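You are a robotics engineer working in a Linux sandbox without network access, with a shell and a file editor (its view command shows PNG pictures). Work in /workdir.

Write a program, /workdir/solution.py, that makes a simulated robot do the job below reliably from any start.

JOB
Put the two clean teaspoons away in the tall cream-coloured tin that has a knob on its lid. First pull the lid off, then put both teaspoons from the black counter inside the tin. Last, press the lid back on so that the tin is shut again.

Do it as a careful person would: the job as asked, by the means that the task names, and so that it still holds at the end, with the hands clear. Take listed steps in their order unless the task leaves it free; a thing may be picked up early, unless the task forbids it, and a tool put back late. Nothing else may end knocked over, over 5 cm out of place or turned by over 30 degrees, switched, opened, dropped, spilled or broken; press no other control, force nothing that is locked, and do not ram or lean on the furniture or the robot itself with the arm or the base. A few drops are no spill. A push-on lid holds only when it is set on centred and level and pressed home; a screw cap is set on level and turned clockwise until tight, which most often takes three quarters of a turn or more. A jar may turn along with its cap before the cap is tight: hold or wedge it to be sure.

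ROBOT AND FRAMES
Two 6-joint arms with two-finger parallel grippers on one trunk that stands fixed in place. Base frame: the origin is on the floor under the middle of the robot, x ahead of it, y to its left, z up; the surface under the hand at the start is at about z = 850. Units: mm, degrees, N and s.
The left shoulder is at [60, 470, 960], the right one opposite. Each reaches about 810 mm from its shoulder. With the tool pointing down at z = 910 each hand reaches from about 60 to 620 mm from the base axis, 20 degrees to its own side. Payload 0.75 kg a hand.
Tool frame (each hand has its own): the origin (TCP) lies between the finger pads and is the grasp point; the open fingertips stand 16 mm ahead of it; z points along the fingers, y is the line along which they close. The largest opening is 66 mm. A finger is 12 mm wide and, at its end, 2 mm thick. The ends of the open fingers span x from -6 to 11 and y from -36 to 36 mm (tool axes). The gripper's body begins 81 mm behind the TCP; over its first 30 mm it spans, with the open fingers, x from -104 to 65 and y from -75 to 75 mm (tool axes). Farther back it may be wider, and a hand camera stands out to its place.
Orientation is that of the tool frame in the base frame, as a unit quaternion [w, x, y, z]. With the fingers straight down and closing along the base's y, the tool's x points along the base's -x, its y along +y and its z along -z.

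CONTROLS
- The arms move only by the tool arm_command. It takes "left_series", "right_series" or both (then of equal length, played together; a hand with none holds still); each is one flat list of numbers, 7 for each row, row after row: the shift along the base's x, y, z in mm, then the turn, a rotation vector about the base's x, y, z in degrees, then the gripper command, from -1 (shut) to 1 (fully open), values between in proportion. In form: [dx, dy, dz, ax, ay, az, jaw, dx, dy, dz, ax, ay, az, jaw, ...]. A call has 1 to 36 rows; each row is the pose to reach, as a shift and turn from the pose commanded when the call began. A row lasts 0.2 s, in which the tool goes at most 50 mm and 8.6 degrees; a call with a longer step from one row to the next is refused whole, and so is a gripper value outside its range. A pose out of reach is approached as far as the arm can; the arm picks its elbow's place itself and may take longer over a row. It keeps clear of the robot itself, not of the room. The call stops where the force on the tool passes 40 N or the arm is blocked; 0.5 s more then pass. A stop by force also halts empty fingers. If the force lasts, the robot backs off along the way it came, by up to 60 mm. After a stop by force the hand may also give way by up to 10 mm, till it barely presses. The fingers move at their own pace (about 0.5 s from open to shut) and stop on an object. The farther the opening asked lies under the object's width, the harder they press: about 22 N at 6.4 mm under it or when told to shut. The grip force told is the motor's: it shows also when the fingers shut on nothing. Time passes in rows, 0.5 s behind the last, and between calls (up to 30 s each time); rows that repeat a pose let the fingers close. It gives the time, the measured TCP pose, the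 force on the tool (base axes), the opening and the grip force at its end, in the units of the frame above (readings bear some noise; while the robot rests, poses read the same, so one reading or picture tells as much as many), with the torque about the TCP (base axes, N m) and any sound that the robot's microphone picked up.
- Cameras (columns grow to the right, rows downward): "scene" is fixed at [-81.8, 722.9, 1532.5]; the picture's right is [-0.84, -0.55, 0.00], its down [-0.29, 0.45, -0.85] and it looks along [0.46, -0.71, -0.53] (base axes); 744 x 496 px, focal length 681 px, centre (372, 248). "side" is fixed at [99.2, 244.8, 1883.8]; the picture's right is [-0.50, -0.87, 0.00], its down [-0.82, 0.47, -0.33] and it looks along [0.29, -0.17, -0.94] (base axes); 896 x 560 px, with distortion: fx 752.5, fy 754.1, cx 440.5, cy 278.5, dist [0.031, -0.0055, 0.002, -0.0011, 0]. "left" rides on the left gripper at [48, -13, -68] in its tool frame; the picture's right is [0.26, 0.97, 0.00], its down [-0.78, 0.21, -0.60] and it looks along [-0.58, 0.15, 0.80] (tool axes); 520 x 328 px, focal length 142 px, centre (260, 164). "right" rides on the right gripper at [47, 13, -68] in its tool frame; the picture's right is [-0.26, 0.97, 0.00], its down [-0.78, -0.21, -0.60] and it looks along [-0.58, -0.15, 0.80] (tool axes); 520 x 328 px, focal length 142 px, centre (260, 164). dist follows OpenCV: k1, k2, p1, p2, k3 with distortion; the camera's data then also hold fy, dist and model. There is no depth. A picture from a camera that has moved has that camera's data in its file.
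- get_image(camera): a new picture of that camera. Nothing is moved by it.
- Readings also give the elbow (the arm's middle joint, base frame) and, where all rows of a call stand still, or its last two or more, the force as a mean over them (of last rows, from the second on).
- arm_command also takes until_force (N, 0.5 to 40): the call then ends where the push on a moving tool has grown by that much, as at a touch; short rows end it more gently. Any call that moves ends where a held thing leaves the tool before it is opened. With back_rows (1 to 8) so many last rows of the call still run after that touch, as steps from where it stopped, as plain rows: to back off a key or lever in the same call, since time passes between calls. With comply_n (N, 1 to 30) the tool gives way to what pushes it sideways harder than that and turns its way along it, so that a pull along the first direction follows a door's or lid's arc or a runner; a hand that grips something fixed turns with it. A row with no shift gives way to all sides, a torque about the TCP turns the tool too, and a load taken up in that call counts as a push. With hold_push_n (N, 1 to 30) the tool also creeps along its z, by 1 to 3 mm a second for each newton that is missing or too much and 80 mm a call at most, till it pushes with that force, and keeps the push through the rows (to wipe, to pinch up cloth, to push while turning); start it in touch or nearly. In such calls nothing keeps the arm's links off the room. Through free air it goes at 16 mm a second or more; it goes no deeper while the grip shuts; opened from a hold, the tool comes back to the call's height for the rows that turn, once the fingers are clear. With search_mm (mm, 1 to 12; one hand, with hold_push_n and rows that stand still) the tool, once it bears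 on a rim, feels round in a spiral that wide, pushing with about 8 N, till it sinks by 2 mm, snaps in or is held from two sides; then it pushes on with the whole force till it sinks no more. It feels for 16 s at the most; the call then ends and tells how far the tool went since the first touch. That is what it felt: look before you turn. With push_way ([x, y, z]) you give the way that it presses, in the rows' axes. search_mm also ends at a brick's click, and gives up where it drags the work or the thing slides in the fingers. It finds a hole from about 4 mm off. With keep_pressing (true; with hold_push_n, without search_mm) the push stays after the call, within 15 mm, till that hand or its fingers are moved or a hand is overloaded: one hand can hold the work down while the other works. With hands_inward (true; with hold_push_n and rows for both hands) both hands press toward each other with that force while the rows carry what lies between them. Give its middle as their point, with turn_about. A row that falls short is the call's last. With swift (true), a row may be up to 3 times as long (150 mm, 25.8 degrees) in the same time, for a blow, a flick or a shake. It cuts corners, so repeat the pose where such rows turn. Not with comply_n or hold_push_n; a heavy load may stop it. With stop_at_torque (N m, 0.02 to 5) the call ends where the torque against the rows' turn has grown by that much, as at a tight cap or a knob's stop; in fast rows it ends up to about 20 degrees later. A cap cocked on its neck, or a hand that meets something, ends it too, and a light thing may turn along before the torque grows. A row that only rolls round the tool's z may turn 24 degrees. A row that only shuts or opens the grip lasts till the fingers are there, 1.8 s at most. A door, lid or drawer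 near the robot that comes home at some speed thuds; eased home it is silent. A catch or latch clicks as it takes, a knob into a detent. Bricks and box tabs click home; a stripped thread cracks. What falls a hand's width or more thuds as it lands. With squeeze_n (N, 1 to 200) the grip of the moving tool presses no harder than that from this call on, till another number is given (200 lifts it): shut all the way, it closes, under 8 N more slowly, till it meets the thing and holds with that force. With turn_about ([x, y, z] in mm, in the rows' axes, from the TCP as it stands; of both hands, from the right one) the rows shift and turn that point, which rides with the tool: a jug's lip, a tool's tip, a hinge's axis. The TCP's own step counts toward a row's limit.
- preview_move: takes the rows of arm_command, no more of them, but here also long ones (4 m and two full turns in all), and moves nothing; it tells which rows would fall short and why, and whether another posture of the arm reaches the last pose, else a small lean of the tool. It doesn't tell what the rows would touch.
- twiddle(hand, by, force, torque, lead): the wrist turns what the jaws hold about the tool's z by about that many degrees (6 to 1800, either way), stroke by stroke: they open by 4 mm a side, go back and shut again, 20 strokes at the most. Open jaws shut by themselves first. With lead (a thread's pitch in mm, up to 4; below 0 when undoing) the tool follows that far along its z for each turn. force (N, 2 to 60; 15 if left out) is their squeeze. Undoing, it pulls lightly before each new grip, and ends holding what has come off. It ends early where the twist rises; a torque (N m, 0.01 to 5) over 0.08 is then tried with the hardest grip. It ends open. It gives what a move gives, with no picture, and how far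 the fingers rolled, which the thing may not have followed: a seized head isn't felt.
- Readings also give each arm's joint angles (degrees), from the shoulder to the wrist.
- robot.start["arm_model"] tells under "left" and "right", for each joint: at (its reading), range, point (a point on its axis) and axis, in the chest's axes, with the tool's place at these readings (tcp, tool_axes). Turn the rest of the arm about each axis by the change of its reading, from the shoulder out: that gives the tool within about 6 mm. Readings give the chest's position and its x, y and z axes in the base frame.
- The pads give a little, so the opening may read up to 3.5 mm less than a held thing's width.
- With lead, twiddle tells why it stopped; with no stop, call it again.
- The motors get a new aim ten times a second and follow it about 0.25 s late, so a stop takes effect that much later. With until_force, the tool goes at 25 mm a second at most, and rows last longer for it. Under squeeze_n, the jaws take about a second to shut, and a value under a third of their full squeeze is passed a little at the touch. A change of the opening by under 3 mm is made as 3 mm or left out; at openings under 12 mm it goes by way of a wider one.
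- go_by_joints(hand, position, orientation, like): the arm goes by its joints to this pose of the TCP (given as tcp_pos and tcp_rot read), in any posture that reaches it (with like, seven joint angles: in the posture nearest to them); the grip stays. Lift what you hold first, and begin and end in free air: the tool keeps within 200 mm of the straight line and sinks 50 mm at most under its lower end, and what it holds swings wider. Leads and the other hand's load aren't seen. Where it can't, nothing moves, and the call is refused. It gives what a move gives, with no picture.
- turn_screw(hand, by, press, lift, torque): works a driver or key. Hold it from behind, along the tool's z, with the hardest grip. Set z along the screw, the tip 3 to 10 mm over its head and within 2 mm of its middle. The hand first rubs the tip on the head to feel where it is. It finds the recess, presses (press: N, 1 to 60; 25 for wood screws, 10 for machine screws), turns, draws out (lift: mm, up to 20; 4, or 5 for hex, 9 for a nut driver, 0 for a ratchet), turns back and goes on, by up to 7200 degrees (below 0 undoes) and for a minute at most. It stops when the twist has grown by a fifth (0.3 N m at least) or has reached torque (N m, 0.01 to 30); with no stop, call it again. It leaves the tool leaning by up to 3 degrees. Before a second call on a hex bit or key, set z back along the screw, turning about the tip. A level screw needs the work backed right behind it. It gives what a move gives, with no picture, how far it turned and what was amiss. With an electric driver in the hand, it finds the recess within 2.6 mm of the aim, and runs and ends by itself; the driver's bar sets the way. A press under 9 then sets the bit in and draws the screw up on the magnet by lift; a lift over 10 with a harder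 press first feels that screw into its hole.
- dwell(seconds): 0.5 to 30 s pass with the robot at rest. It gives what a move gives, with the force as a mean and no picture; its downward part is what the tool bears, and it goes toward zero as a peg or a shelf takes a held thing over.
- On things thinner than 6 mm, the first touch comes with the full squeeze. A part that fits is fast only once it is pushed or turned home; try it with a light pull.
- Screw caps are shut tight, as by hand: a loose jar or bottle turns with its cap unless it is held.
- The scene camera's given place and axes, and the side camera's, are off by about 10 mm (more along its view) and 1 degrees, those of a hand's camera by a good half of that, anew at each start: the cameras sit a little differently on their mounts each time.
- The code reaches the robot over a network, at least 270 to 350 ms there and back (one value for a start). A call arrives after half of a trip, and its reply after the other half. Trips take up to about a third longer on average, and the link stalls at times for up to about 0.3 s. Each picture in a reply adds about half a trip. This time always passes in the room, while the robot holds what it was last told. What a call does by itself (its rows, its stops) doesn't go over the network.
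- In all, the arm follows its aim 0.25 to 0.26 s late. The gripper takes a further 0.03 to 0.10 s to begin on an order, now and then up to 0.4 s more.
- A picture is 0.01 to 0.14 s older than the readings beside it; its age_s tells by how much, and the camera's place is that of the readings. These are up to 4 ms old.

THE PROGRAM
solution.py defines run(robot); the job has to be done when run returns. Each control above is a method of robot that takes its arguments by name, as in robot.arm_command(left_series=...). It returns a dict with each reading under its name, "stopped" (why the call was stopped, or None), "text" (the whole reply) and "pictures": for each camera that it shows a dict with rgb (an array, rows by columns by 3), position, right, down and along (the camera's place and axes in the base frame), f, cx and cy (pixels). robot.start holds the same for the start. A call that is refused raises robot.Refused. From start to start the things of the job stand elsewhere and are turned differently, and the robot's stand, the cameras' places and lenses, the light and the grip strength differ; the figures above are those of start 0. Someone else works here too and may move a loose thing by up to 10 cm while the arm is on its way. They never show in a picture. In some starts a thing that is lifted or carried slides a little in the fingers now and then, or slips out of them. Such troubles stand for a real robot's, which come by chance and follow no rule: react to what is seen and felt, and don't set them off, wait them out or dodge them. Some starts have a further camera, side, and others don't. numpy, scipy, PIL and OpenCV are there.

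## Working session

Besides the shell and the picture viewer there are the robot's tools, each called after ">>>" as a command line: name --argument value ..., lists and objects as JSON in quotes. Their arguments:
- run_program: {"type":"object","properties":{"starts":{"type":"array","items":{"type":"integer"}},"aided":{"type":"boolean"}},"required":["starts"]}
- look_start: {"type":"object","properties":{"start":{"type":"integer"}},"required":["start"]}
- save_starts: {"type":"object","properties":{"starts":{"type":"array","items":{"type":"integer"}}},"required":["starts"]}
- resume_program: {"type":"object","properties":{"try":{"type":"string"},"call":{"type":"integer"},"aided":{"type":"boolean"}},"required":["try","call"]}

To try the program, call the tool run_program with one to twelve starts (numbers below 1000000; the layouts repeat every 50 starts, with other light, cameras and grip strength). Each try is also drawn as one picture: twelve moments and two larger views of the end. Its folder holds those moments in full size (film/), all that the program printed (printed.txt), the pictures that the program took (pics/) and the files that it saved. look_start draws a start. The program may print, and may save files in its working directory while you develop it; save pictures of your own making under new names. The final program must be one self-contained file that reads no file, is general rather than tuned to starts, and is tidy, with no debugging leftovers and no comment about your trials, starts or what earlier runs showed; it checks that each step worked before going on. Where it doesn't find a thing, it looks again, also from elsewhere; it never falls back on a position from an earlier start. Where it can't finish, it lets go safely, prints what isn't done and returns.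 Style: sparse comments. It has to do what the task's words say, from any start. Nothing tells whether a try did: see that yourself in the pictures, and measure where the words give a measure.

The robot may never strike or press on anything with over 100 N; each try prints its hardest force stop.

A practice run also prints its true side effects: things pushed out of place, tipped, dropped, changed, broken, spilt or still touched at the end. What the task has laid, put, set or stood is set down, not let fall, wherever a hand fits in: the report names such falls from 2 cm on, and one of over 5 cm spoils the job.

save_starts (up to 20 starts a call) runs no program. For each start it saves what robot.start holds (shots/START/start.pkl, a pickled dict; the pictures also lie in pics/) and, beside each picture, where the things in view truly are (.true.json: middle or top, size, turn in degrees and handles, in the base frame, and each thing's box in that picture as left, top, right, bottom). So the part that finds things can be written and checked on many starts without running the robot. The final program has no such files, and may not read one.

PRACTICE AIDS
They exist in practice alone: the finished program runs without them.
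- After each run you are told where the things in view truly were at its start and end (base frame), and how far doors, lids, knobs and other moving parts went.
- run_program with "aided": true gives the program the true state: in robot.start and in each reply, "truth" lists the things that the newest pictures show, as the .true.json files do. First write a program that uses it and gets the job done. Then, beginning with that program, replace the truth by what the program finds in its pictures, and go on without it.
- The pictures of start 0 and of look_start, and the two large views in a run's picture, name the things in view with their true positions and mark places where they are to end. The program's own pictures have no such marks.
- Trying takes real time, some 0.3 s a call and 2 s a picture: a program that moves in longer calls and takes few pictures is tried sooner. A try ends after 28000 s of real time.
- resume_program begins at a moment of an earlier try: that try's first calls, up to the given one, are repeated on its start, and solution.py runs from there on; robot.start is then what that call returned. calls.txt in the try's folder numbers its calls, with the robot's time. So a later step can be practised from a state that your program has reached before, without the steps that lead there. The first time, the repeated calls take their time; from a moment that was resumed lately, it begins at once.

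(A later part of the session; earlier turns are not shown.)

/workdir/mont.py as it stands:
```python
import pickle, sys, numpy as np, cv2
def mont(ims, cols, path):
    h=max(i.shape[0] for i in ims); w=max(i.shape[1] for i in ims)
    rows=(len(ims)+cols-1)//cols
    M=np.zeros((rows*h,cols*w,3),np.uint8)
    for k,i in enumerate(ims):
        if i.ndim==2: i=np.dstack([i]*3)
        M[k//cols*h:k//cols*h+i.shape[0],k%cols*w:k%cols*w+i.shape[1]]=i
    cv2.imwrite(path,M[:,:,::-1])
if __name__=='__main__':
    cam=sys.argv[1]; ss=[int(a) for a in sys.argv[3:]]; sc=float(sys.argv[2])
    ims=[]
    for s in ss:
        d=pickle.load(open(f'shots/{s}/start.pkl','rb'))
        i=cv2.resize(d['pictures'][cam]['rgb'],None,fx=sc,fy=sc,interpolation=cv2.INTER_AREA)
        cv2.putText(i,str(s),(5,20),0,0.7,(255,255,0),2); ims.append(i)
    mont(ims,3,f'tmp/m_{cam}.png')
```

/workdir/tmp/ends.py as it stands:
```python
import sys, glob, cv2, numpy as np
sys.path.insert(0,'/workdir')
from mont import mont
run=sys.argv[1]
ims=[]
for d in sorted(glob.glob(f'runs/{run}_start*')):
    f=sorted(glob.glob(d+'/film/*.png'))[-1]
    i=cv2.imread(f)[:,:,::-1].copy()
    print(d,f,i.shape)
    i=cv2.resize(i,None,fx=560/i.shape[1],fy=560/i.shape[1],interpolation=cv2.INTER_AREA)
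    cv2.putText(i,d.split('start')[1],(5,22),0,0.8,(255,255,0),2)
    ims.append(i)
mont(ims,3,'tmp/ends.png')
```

>>> run_program --starts '[1072,1073,1074,1075,1076,1077,1078,1079,1080,1081,1082,1083]'

```text
start 1072: the program ran to its end; ended at 362 s after 191 calls; force stops 0; side effects: none; picture: runs/061_start1072/film.png
truly, at the start (base frame, mm): tea canister middle [552.0, 24.0, 917.0], turned -13.0 degrees; teaspoon middle [460.0, 200.0, 857.0], turned -90.0 degrees; teaspoon middle [480.0, -190.0, 857.0], turned -90.0 degrees; can of tomatoes middle [380.0, 0.0, 905.0], turned -90.0 degrees; lid middle [552.0, 24.0, 993.0], turned -13.0 degrees; ramekin middle [400.0, -360.0, 873.0], turned -90.0 degrees
truly, at the end (base frame, mm): tea canister middle [552.0, 26.0, 917.0], turned -15.0 degrees; teaspoon middle [556.0, 30.0, 907.0], turned 131.0 degrees; teaspoon middle [551.0, 27.0, 906.0], turned -117.0 degrees; ramekin middle [400.0, -360.0, 873.0], turned -90.0 degrees; kitchen scale middle [440.0, -580.0, 859.0], turned -90.0 degrees; kitchen scale tare button middle [354.0, -635.0, 869.0], slid to -0.0 (shut 0.0, open 2.0); mortar middle [648.0, -412.0, 895.0], turned -90.0 degrees; pestle middle [670.0, -620.0, 869.0], turned -65.0 degrees
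truly, parts that move: kitchen scale tare button slides from 0 (shut) to 2 (open) mm: -0 at the start, -0 to -0 on the way, -0 at the end

start 1073: the program ran to its end; ended at 588 s after 266 calls; force stops 1, the hardest at 40 N; side effects: none; picture: runs/061_start1073/film.png
truly, at the start (base frame, mm): tea canister middle [600.0, 23.0, 917.0], turned 41.0 degrees; teaspoon middle [410.0, 250.0, 857.0], turned -90.0 degrees; teaspoon middle [430.0, -140.0, 857.0], turned -90.0 degrees; can of tomatoes middle [330.0, 50.0, 905.0], turned -90.0 degrees; ramekin middle [350.0, -310.0, 873.0], turned -90.0 degrees; lid middle [600.0, 23.0, 993.0], turned 41.0 degrees
truly, at the end (base frame, mm): tea canister middle [599.0, 23.0, 917.0], turned 40.0 degrees; teaspoon middle [606.0, 23.0, 910.0], turned 137.0 degrees; teaspoon middle [598.0, 24.0, 906.0], turned -142.0 degrees; kitchen scale middle [390.0, -530.0, 859.0], turned -90.0 degrees; kitchen scale tare button middle [304.0, -585.0, 869.0], slid to -0.0 (shut 0.0, open 2.0); ramekin middle [350.0, -310.0, 873.0], turned -90.0 degrees; mortar middle [598.0, -362.0, 895.0], turned -90.0 degrees; pestle middle [620.0, -570.0, 869.0], turned -65.0 degrees
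truly, parts that move: kitchen scale tare button slides from 0 (shut) to 2 (open) mm: -0 at the start, -0 to -0 on the way, -0 at the end; dial turns from 0 (shut) to 355 (open) degrees: 0 at the start, 0 to 0 on the way, 0 at the end

start 1074: the program ran to its end; ended at 383 s after 194 calls; force stops 0; side effects: none; picture: runs/061_start1074/film.png
truly, at the start (base frame, mm): tea canister middle [625.0, -69.0, 917.0], turned -17.0 degrees; teaspoon middle [460.0, 150.0, 857.0], turned -90.0 degrees; teaspoon middle [480.0, -240.0, 857.0], turned -90.0 degrees; can of tomatoes middle [380.0, -50.0, 905.0], turned -90.0 degrees; lid middle [625.0, -69.0, 993.0], turned -17.0 degrees; garlic bulb middle [619.0, 469.0, 877.0], turned -90.0 degrees; garlic skin middle [608.0, 467.0, 866.0], turned -90.0 degrees; garlic skin middle [613.0, 456.0, 866.0], turned -90.0 degrees; ramekin middle [400.0, -410.0, 873.0], turned -90.0 degrees; garlic skin middle [628.0, 457.0, 866.0], turned -90.0 degrees; garlic skin middle [629.0, 474.0, 866.0], turned -90.0 degrees
truly, at the end (base frame, mm): tea canister middle [625.0, -72.0, 917.0], turned -18.0 degrees; teaspoon middle [625.0, -60.0, 912.0], turned -53.0 degrees; teaspoon middle [633.0, -69.0, 912.0], turned -145.0 degrees; ramekin middle [400.0, -410.0, 873.0], turned -90.0 degrees; kitchen scale middle [440.0, -630.0, 859.0], turned -90.0 degrees; garlic bulb middle [619.0, 469.0, 877.0], turned -90.0 degrees; garlic skin middle [608.0, 467.0, 866.0], turned -90.0 degrees; kitchen scale tare button middle [354.0, -685.0, 869.0], slid to -0.0 (shut 0.0, open 2.0); garlic skin middle [613.0, 456.0, 866.0], turned -90.0 degrees; mortar middle [648.0, -462.0, 895.0], turned -90.0 degrees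; garlic skin middle [628.0, 457.0, 866.0], turned -90.0 degrees; garlic skin middle [629.0, 474.0, 866.0], turned -90.0 degrees
truly, parts that move: kitchen scale tare button slides from 0 (shut) to 2 (open) mm: -0 at the start, -0 to -0 on the way, -0 at the end

start 1075: the program ran to its end; ended at 371 s after 191 calls; force stops 0; side effects: none; picture: runs/061_start1075/film.png
truly, at the start (base frame, mm): tea canister middle [570.0, -145.0, 917.0], turned 10.0 degrees; teaspoon middle [460.0, 200.0, 857.0], turned -90.0 degrees; teaspoon middle [480.0, -190.0, 857.0], turned -90.0 degrees; kitchen scale tare button middle [354.0, -635.0, 869.0], slid to -0.0 (shut 0.0, open 2.0); kitchen scale middle [440.0, -580.0, 859.0], turned -90.0 degrees; garlic bulb middle [619.0, 519.0, 877.0], turned -90.0 degrees; garlic skin middle [608.0, 517.0, 866.0], turned -90.0 degrees; garlic skin middle [613.0, 506.0, 866.0], turned -90.0 degrees; garlic skin middle [615.0, 526.0, 866.0], turned -90.0 degrees
truly, at the end (base frame, mm): tea canister middle [572.0, -147.0, 917.0], turned 7.0 degrees; teaspoon middle [561.0, -128.0, 919.0], turned -40.0 degrees; teaspoon middle [572.0, -148.0, 905.0], turned 34.0 degrees; ramekin middle [400.0, -360.0, 873.0], turned -90.0 degrees; kitchen scale middle [440.0, -580.0, 859.0], turned -90.0 degrees; kitchen scale tare button middle [354.0, -635.0, 869.0], slid to -0.0 (shut 0.0, open 2.0); garlic bulb middle [619.0, 519.0, 877.0], turned -90.0 degrees; garlic skin middle [608.0, 517.0, 866.0], turned -90.0 degrees; garlic skin middle [613.0, 506.0, 866.0], turned -90.0 degrees; mortar middle [648.0, -412.0, 895.0], turned -90.0 degrees; garlic skin middle [615.0, 526.0, 866.0], turned -90.0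 degrees; garlic skin middle [628.0, 507.0, 866.0], turned -90.0 degrees; garlic skin middle [629.0, 524.0, 866.0], turned -90.0 degrees; lid middle [572.0, -147.0, 993.0], turned 9.0 degrees; pestle middle [670.0, -620.0, 869.0], turned -65.0 degrees
truly, parts that move: kitchen scale tare button slides from 0 (shut) to 2 (open) mm: -0 at the start, -0 to -0 on the way, -0 at the end; left crockery cupboard door turns from 0 (shut) to 108 (open) degrees: 0 at the start, 0 to 0 on the way, 0 at the end; right crockery cupboard door turns from 0 (shut) to 108 (open) degrees: 0 at the start, 0 to 0 on the way, 0 at the end

start 1076: the program ran to its end; ended at 372 s after 188 calls; force stops 0; side effects: none; picture: runs/061_start1076/film.png
truly, at the start (base frame, mm): tea canister middle [521.0, -50.0, 917.0], turned -177.0 degrees; teaspoon middle [410.0, 200.0, 857.0], turned -90.0 degrees; teaspoon middle [430.0, -190.0, 857.0], turned -90.0 degrees; can of tomatoes middle [330.0, 0.0, 905.0], turned -90.0 degrees; lid middle [521.0, -50.0, 993.0], turned -177.0 degrees; ramekin middle [350.0, -360.0, 873.0], turned -90.0 degrees
truly, at the end (base frame, mm): tea canister middle [520.0, -52.0, 917.0], turned -177.0 degrees; teaspoon middle [527.0, -52.0, 907.0], turned 95.0 degrees; teaspoon middle [521.0, -44.0, 912.0], turned -136.0 degrees; ramekin middle [350.0, -360.0, 873.0], turned -90.0 degrees; kitchen scale middle [390.0, -580.0, 859.0], turned -90.0 degrees; garlic bulb middle [569.0, 519.0, 877.0], turned -90.0 degrees; mortar middle [598.0, -412.0, 895.0], turned -90.0 degrees; kitchen scale tare button middle [304.0, -635.0, 869.0], slid to -0.0 (shut 0.0, open 2.0); garlic skin middle [563.0, 505.0, 866.0], turned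 -90.0 degrees; garlic skin middle [579.0, 507.0, 866.0], turned -90.0 degrees; pestle middle [620.0, -620.0, 869.0], turned -65.0 degrees
truly, parts that move: kitchen scale tare button slides from 0 (shut) to 2 (open) mm: -0 at the start, -0 to -0 on the way, -0 at the end

start 1077: the program ran to its end; ended at 364 s after 186 calls; force stops 0; side effects: none; picture: runs/061_start1077/film.png
truly, at the start (base frame, mm): tea canister middle [566.0, -4.0, 917.0], turned -127.0 degrees; teaspoon middle [410.0, 150.0, 857.0], turned -90.0 degrees; teaspoon middle [430.0, -240.0, 857.0], turned -90.0 degrees; can of tomatoes middle [330.0, -50.0, 905.0], turned -90.0 degrees; lid middle [566.0, -4.0, 993.0], turned -127.0 degrees; ramekin middle [350.0, -410.0, 873.0], turned -90.0 degrees
truly, at the end (base frame, mm): tea canister middle [565.0, -5.0, 917.0], turned -129.0 degrees; teaspoon middle [577.0, -4.0, 913.0], turned 134.0 degrees; teaspoon middle [565.0, -5.0, 906.0], turned -129.0 degrees; ramekin middle [350.0, -410.0, 873.0], turned -90.0 degrees; garlic bulb middle [569.0, 469.0, 877.0], turned -90.0 degrees; garlic skin middle [558.0, 467.0, 866.0], turned -90.0 degrees; mortar middle [598.0, -462.0, 895.0], turned -90.0 degrees; kitchen scale middle [390.0, -630.0, 859.0], turned -90.0 degrees; garlic skin middle [563.0, 456.0, 866.0], turned -90.0 degrees; garlic skin middle [578.0, 457.0, 866.0], turned -90.0 degrees; kitchen scale tare button middle [304.0, -685.0, 869.0], slid to -0.0 (shut 0.0, open 2.0); pestle middle [620.0, -670.0, 869.0], turned -65.0 degrees
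truly, parts that move: kitchen scale tare button slides from 0 (shut) to 2 (open) mm: -0 at the start, -0 to -0 on the way, -0 at the end

start 1078: the program ran to its end; ended at 393 s after 192 calls; force stops 0; side effects: none; picture: runs/061_start1078/film.png
truly, at the start (base frame, mm): tea canister middle [459.0, -70.0, 917.0], turned 42.0 degrees; teaspoon middle [410.0, 150.0, 857.0], turned -90.0 degrees; teaspoon middle [430.0, -240.0, 857.0], turned -90.0 degrees; lid middle [459.0, -70.0, 993.0], turned 42.0 degrees; can of tomatoes middle [330.0, -50.0, 905.0], turned -90.0 degrees; ramekin middle [350.0, -410.0, 873.0], turned -90.0 degrees; garlic bulb middle [569.0, 469.0, 877.0], turned -90.0 degrees; garlic skin middle [558.0, 467.0, 866.0], turned -90.0 degrees; garlic skin middle [563.0, 456.0, 866.0], turned -90.0 degrees; garlic skin middle [565.0, 476.0, 866.0], turned -90.0 degrees
truly, at the end (base frame, mm): tea canister middle [458.0, -74.0, 917.0], turned 37.0 degrees; teaspoon middle [464.0, -82.0, 914.0], turned 111.0 degrees; teaspoon middle [457.0, -73.0, 905.0], turned 35.0 degrees; ramekin middle [350.0, -410.0, 873.0], turned -90.0 degrees; garlic bulb middle [569.0, 469.0, 877.0], turned -90.0 degrees; garlic skin middle [558.0, 467.0, 866.0], turned -90.0 degrees; kitchen scale middle [390.0, -630.0, 859.0], turned -90.0 degrees; mortar middle [598.0, -462.0, 895.0], turned -90.0 degrees; garlic skin middle [563.0, 456.0, 866.0], turned -90.0 degrees; garlic skin middle [565.0, 476.0, 866.0], turned -90.0 degrees; pestle middle [620.0, -670.0, 869.0], turned -65.0 degrees; lid middle [458.0, -74.0, 993.0], turned 42.0 degrees; bowl middle [750.0, 450.0, 884.0], turned -90.0 degrees
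truly, parts that move: kitchen scale tare button slides from 0 (shut) to 2 (open) mm: -0 at the start, -0 to -0 on the way, -0 at the end; left crockery cupboard door turns from 0 (shut) to 108 (open) degrees: 0 at the start, 0 to 0 on the way, 0 at the end; right crockery cupboard door turns from 0 (shut) to 108 (open) degrees: 0 at the start, 0 to 0 on the way, 0 at the end

start 1079: the program ran to its end; ended at 359 s after 188 calls; force stops 0; side effects: none; picture: runs/061_start1079/film.png
truly, at the start (base frame, mm): tea canister middle [620.0, -77.0, 917.0], turned 80.0 degrees; teaspoon middle [410.0, 150.0, 857.0], turned -90.0 degrees; teaspoon middle [430.0, -240.0, 857.0], turned -90.0 degrees; can of tomatoes middle [330.0, -50.0, 905.0], turned -90.0 degrees; lid middle [620.0, -77.0, 993.0], turned 80.0 degrees; ramekin middle [350.0, -410.0, 873.0], turned -90.0 degrees
truly, at the end (base frame, mm): tea canister middle [621.0, -78.0, 917.0], turned 81.0 degrees; teaspoon middle [615.0, -65.0, 914.0], turned -46.0 degrees; teaspoon middle [624.0, -79.0, 907.0], turned -118.0 degrees; ramekin middle [350.0, -410.0, 873.0], turned -90.0 degrees; garlic bulb middle [569.0, 469.0, 877.0], turned -90.0 degrees; kitchen scale middle [390.0, -630.0, 859.0], turned -90.0 degrees; mortar middle [598.0, -462.0, 895.0], turned -90.0 degrees; garlic skin middle [558.0, 467.0, 866.0], turned -90.0 degrees; garlic skin middle [563.0, 456.0, 866.0], turned -90.0 degrees; garlic skin middle [578.0, 457.0, 866.0], turned -90.0 degrees; garlic skin middle [579.0, 474.0, 866.0], turned -90.0 degrees; kitchen scale tare button middle [304.0, -685.0, 869.0], slid to -0.0 (shut 0.0, open 2.0); pestle middle [620.0, -670.0, 869.0], turned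 -65.0 degrees
truly, parts that move: kitchen scale tare button slides from 0 (shut) to 2 (open) mm: -0 at the start, -0 to -0 on the way, -0 at the end

start 1080: the program ran to its end; ended at 664 s after 309 calls; force stops 0; side effects: none; picture: runs/061_start1080/film.png
truly, at the start (base frame, mm): tea canister middle [554.0, -59.0, 917.0], turned 97.0 degrees; teaspoon middle [410.0, 150.0, 857.0], turned -90.0 degrees; teaspoon middle [430.0, -240.0, 857.0], turned -90.0 degrees; can of tomatoes middle [330.0, -50.0, 905.0], turned -90.0 degrees; lid middle [554.0, -59.0, 993.0], turned 97.0 degrees; garlic bulb middle [569.0, 469.0, 877.0], turned -90.0 degrees; garlic skin middle [558.0, 467.0, 866.0], turned -90.0 degrees; garlic skin middle [563.0, 456.0, 866.0], turned -90.0 degrees; garlic skin middle [578.0, 457.0, 866.0], turned -90.0 degrees; garlic skin middle [579.0, 474.0, 866.0], turned -90.0 degrees; ramekin middle [350.0, -410.0, 873.0], turned -90.0 degrees
truly, at the end (base frame, mm): tea canister middle [554.0, -59.0, 917.0], turned 97.0 degrees; teaspoon middle [552.0, -60.0, 906.0], turned 127.0 degrees; teaspoon middle [548.0, -50.0, 907.0], turned -149.0 degrees; ramekin middle [350.0, -410.0, 873.0], turned -90.0 degrees; garlic bulb middle [569.0, 469.0, 877.0], turned -90.0 degrees; kitchen scale middle [390.0, -630.0, 859.0], turned -90.0 degrees; garlic skin middle [558.0, 467.0, 866.0], turned -90.0 degrees; mortar middle [598.0, -462.0, 895.0], turned -90.0 degrees; garlic skin middle [563.0, 456.0, 866.0], turned -90.0 degrees; garlic skin middle [578.0, 457.0, 866.0], turned -90.0 degrees; garlic skin middle [579.0, 474.0, 866.0], turned -90.0 degrees; kitchen scale tare button middle [304.0, -685.0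, 869.0], slid to -0.0 (shut 0.0, open 2.0); pestle middle [620.0, -670.0, 869.0], turned -65.0 degrees
truly, parts that move: kitchen scale tare button slides from 0 (shut) to 2 (open) mm: -0 at the start, -0 to -0 on the way, -0 at the end; dial turns from 0 (shut) to 355 (open) degrees: 0 at the start, 0 to 0 on the way, 0 at the end
Stopped: there is no way to carry the lid.
Not done: the tin is not shut.

start 1081: the program ran to its end; ended at 545 s after 256 calls; force stops 0; side effects: none; picture: runs/061_start1081/film.png
truly, at the start (base frame, mm): tea canister middle [588.0, 57.0, 917.0], turned 110.0 degrees; teaspoon middle [460.0, 200.0, 857.0], turned -90.0 degrees; teaspoon middle [480.0, -190.0, 857.0], turned -90.0 degrees; can of tomatoes middle [380.0, 0.0, 905.0], turned -90.0 degrees; lid middle [588.0, 57.0, 993.0], turned 110.0 degrees; ramekin middle [400.0, -360.0, 873.0], turned -90.0 degrees
truly, at the end (base frame, mm): tea canister middle [586.0, 57.0, 917.0], turned 112.0 degrees; teaspoon middle [589.0, 59.0, 906.0], turned 132.0 degrees; teaspoon middle [582.0, 61.0, 906.0], turned -129.0 degrees; ramekin middle [400.0, -360.0, 873.0], turned -90.0 degrees; kitchen scale middle [440.0, -580.0, 859.0], turned -90.0 degrees; kitchen scale tare button middle [354.0, -635.0, 869.0], slid to -0.0 (shut 0.0, open 2.0); garlic bulb middle [619.0, 519.0, 877.0], turned -90.0 degrees; garlic skin middle [608.0, 517.0, 866.0], turned -90.0 degrees; mortar middle [648.0, -412.0, 895.0], turned -90.0 degrees; garlic skin middle [613.0, 506.0, 866.0], turned -90.0 degrees; garlic skin middle [628.0, 507.0, 866.0], turned -90.0 degrees; garlic skin middle [629.0, 524.0, 866.0], turned -90.0 degrees; pestle middle [670.0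, -620.0, 869.0], turned -65.0 degrees
truly, parts that move: kitchen scale tare button slides from 0 (shut) to 2 (open) mm: -0 at the start, -0 to -0 on the way, -0 at the end; dial turns from 0 (shut) to 355 (open) degrees: 0 at the start, 0 to 0 on the way, 0 at the end

start 1082: the program ran to its end; ended at 474 s after 248 calls; force stops 0; side effects: none; picture: runs/061_start1082/film.png
truly, at the start (base frame, mm): tea canister middle [578.0, -51.0, 917.0], turned 5.0 degrees; teaspoon middle [410.0, 150.0, 857.0], turned -90.0 degrees; teaspoon middle [430.0, -240.0, 857.0], turned -90.0 degrees; can of tomatoes middle [330.0, -50.0, 905.0], turned -90.0 degrees; lid middle [578.0, -51.0, 993.0], turned 5.0 degrees; garlic bulb middle [569.0, 469.0, 877.0], turned -90.0 degrees; garlic skin middle [558.0, 466.0, 866.0], turned -90.0 degrees; garlic skin middle [563.0, 455.0, 866.0], turned -90.0 degrees; garlic skin middle [565.0, 476.0, 866.0], turned -90.0 degrees; garlic skin middle [579.0, 457.0, 866.0], turned -90.0 degrees; garlic skin middle [579.0, 474.0, 866.0], turned -90.0 degrees; ramekin middle [350.0, -410.0, 873.0], turned -90.0 degrees
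truly, at the end (base frame, mm): tea canister middle [577.0, -49.0, 917.0], turned 3.0 degrees; teaspoon middle [582.0, -46.0, 906.0], turned 124.0 degrees; teaspoon middle [583.0, -39.0, 915.0], turned -128.0 degrees; ramekin middle [350.0, -410.0, 873.0], turned -90.0 degrees; garlic bulb middle [569.0, 469.0, 877.0], turned -90.0 degrees; mortar middle [598.0, -462.0, 895.0], turned -90.0 degrees; kitchen scale middle [390.0, -630.0, 859.0], turned -90.0 degrees; garlic skin middle [558.0, 466.0, 866.0], turned -90.0 degrees; garlic skin middle [563.0, 455.0, 866.0], turned -90.0 degrees; garlic skin middle [565.0, 476.0, 866.0], turned -90.0 degrees; garlic skin middle [579.0, 457.0, 866.0], turned -90.0 degrees; garlic skin middle [579.0, 474.0, 866.0], turned -90.0 degrees; kitchen scale tare button middle [304.0, -685.0, 869.0], slid to -0.0 (shut 0.0, open 2.0); pestle middle [620.0, -670.0, 869.0], turned -65.0 degrees
truly, parts that move: kitchen scale tare button slides from 0 (shut) to 2 (open) mm: -0 at the start, -0 to -0 on the way, -0 at the end; dial turns from 0 (shut) to 355 (open) degrees: 0 at the start, 0 to 0 on the way, 0 at the end

start 1083: the program ran to its end; ended at 372 s after 186 calls; force stops 0; side effects: none; picture: runs/061_start1083/film.png
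truly, at the start (base frame, mm): tea canister middle [657.0, -155.0, 917.0], turned 98.0 degrees; teaspoon middle [510.0, 150.0, 857.0], turned -90.0 degrees; teaspoon middle [530.0, -240.0, 857.0], turned -90.0 degrees; kitchen scale middle [490.0, -630.0, 859.0], turned -90.0 degrees
truly, at the end (base frame, mm): tea canister middle [655.0, -158.0, 917.0], turned 97.0 degrees; teaspoon middle [658.0, -158.0, 906.0], turned 93.0 degrees; teaspoon middle [656.0, -149.0, 906.0], turned -17.0 degrees; ramekin middle [450.0, -410.0, 873.0], turned -90.0 degrees; kitchen scale middle [490.0, -630.0, 859.0], turned -90.0 degrees; kitchen scale tare button middle [404.0, -685.0, 869.0], slid to -0.0 (shut 0.0, open 2.0); garlic bulb middle [669.0, 469.0, 877.0], turned -90.0 degrees; garlic skin middle [658.0, 467.0, 866.0], turned -90.0 degrees; garlic skin middle [663.0, 456.0, 866.0], turned -90.0 degrees; mortar middle [698.0, -462.0, 895.0], turned -90.0 degrees; garlic skin middle [678.0, 457.0, 866.0], turned -90.0 degrees; lid middle [655.0, -158.0, 993.0], turned 99.0 degrees
truly, parts that move: kitchen scale tare button slides from 0 (shut) to 2 (open) mm: -0 at the start, -0 to -0 on the way, -0 at the end
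```

```bash
cd /workdir && ls && python3 tmp/ends.py 061 >/dev/null; ls runs/061_start1080; cat runs/061_start1080/printed.txt; tail -60 runs/061_start1080/calls.txt
```

```text
__pycache__
build.sh
dev
final.py
mont.py
pics
runs
shots
show.py
solution.py
src
start0
tmp
tools_summ.py
calls.txt
film
film.png
pics
printed.txt
solution.py
Stopped: there is no way to carry the lid.
Not done: the tin is not shut.
250 515.4 s arm_command
251 519.1 s arm_command
252 519.4 s get_image
253 522.3 s arm_command
254 522.6 s get_image
255 526.1 s arm_command
256 526.4 s get_image
257 531.0 s arm_command
258 531.3 s get_image
259 535.6 s arm_command
260 535.9 s get_image
261 536.4 s get_image
262 540.7 s arm_command
263 541.0 s get_image
264 544.6 s arm_command
265 544.9 s get_image
266 549.6 s arm_command
267 553.4 s arm_command
268 553.7 s get_image
269 557.3 s arm_command
270 557.7 s get_image
271 561.3 s arm_command
272 578.5 s arm_command
273 579.7 s arm_command
274 583.2 s arm_command
275 583.5 s get_image
276 586.0 s arm_command
277 586.3 s get_image
278 590.4 s arm_command
279 590.7 s get_image
280 593.0 s arm_command
281 593.4 s get_image
282 596.4 s arm_command
283 596.7 s get_image
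284 599.9 s arm_command
285 600.3 s get_image
286 603.2 s arm_command
287 606.3 s arm_command
288 606.6 s get_image
289 608.8 s arm_command
290 609.1 s get_image
291 612.2 s arm_command
292 612.5 s get_image
293 615.7 s arm_command
294 616.0 s get_image
295 618.8 s arm_command
296 619.1 s get_image
297 619.7 s get_image
298 624.1 s arm_command
299 624.5 s get_image
300 628.1 s arm_command
301 628.4 s get_image
302 633.0 s arm_command
303 636.9 s arm_command
304 637.2 s get_image
305 640.8 s arm_command
306 641.1 s get_image
307 644.8 s arm_command
308 662.9 s arm_command
309 664.1 s arm_command
```

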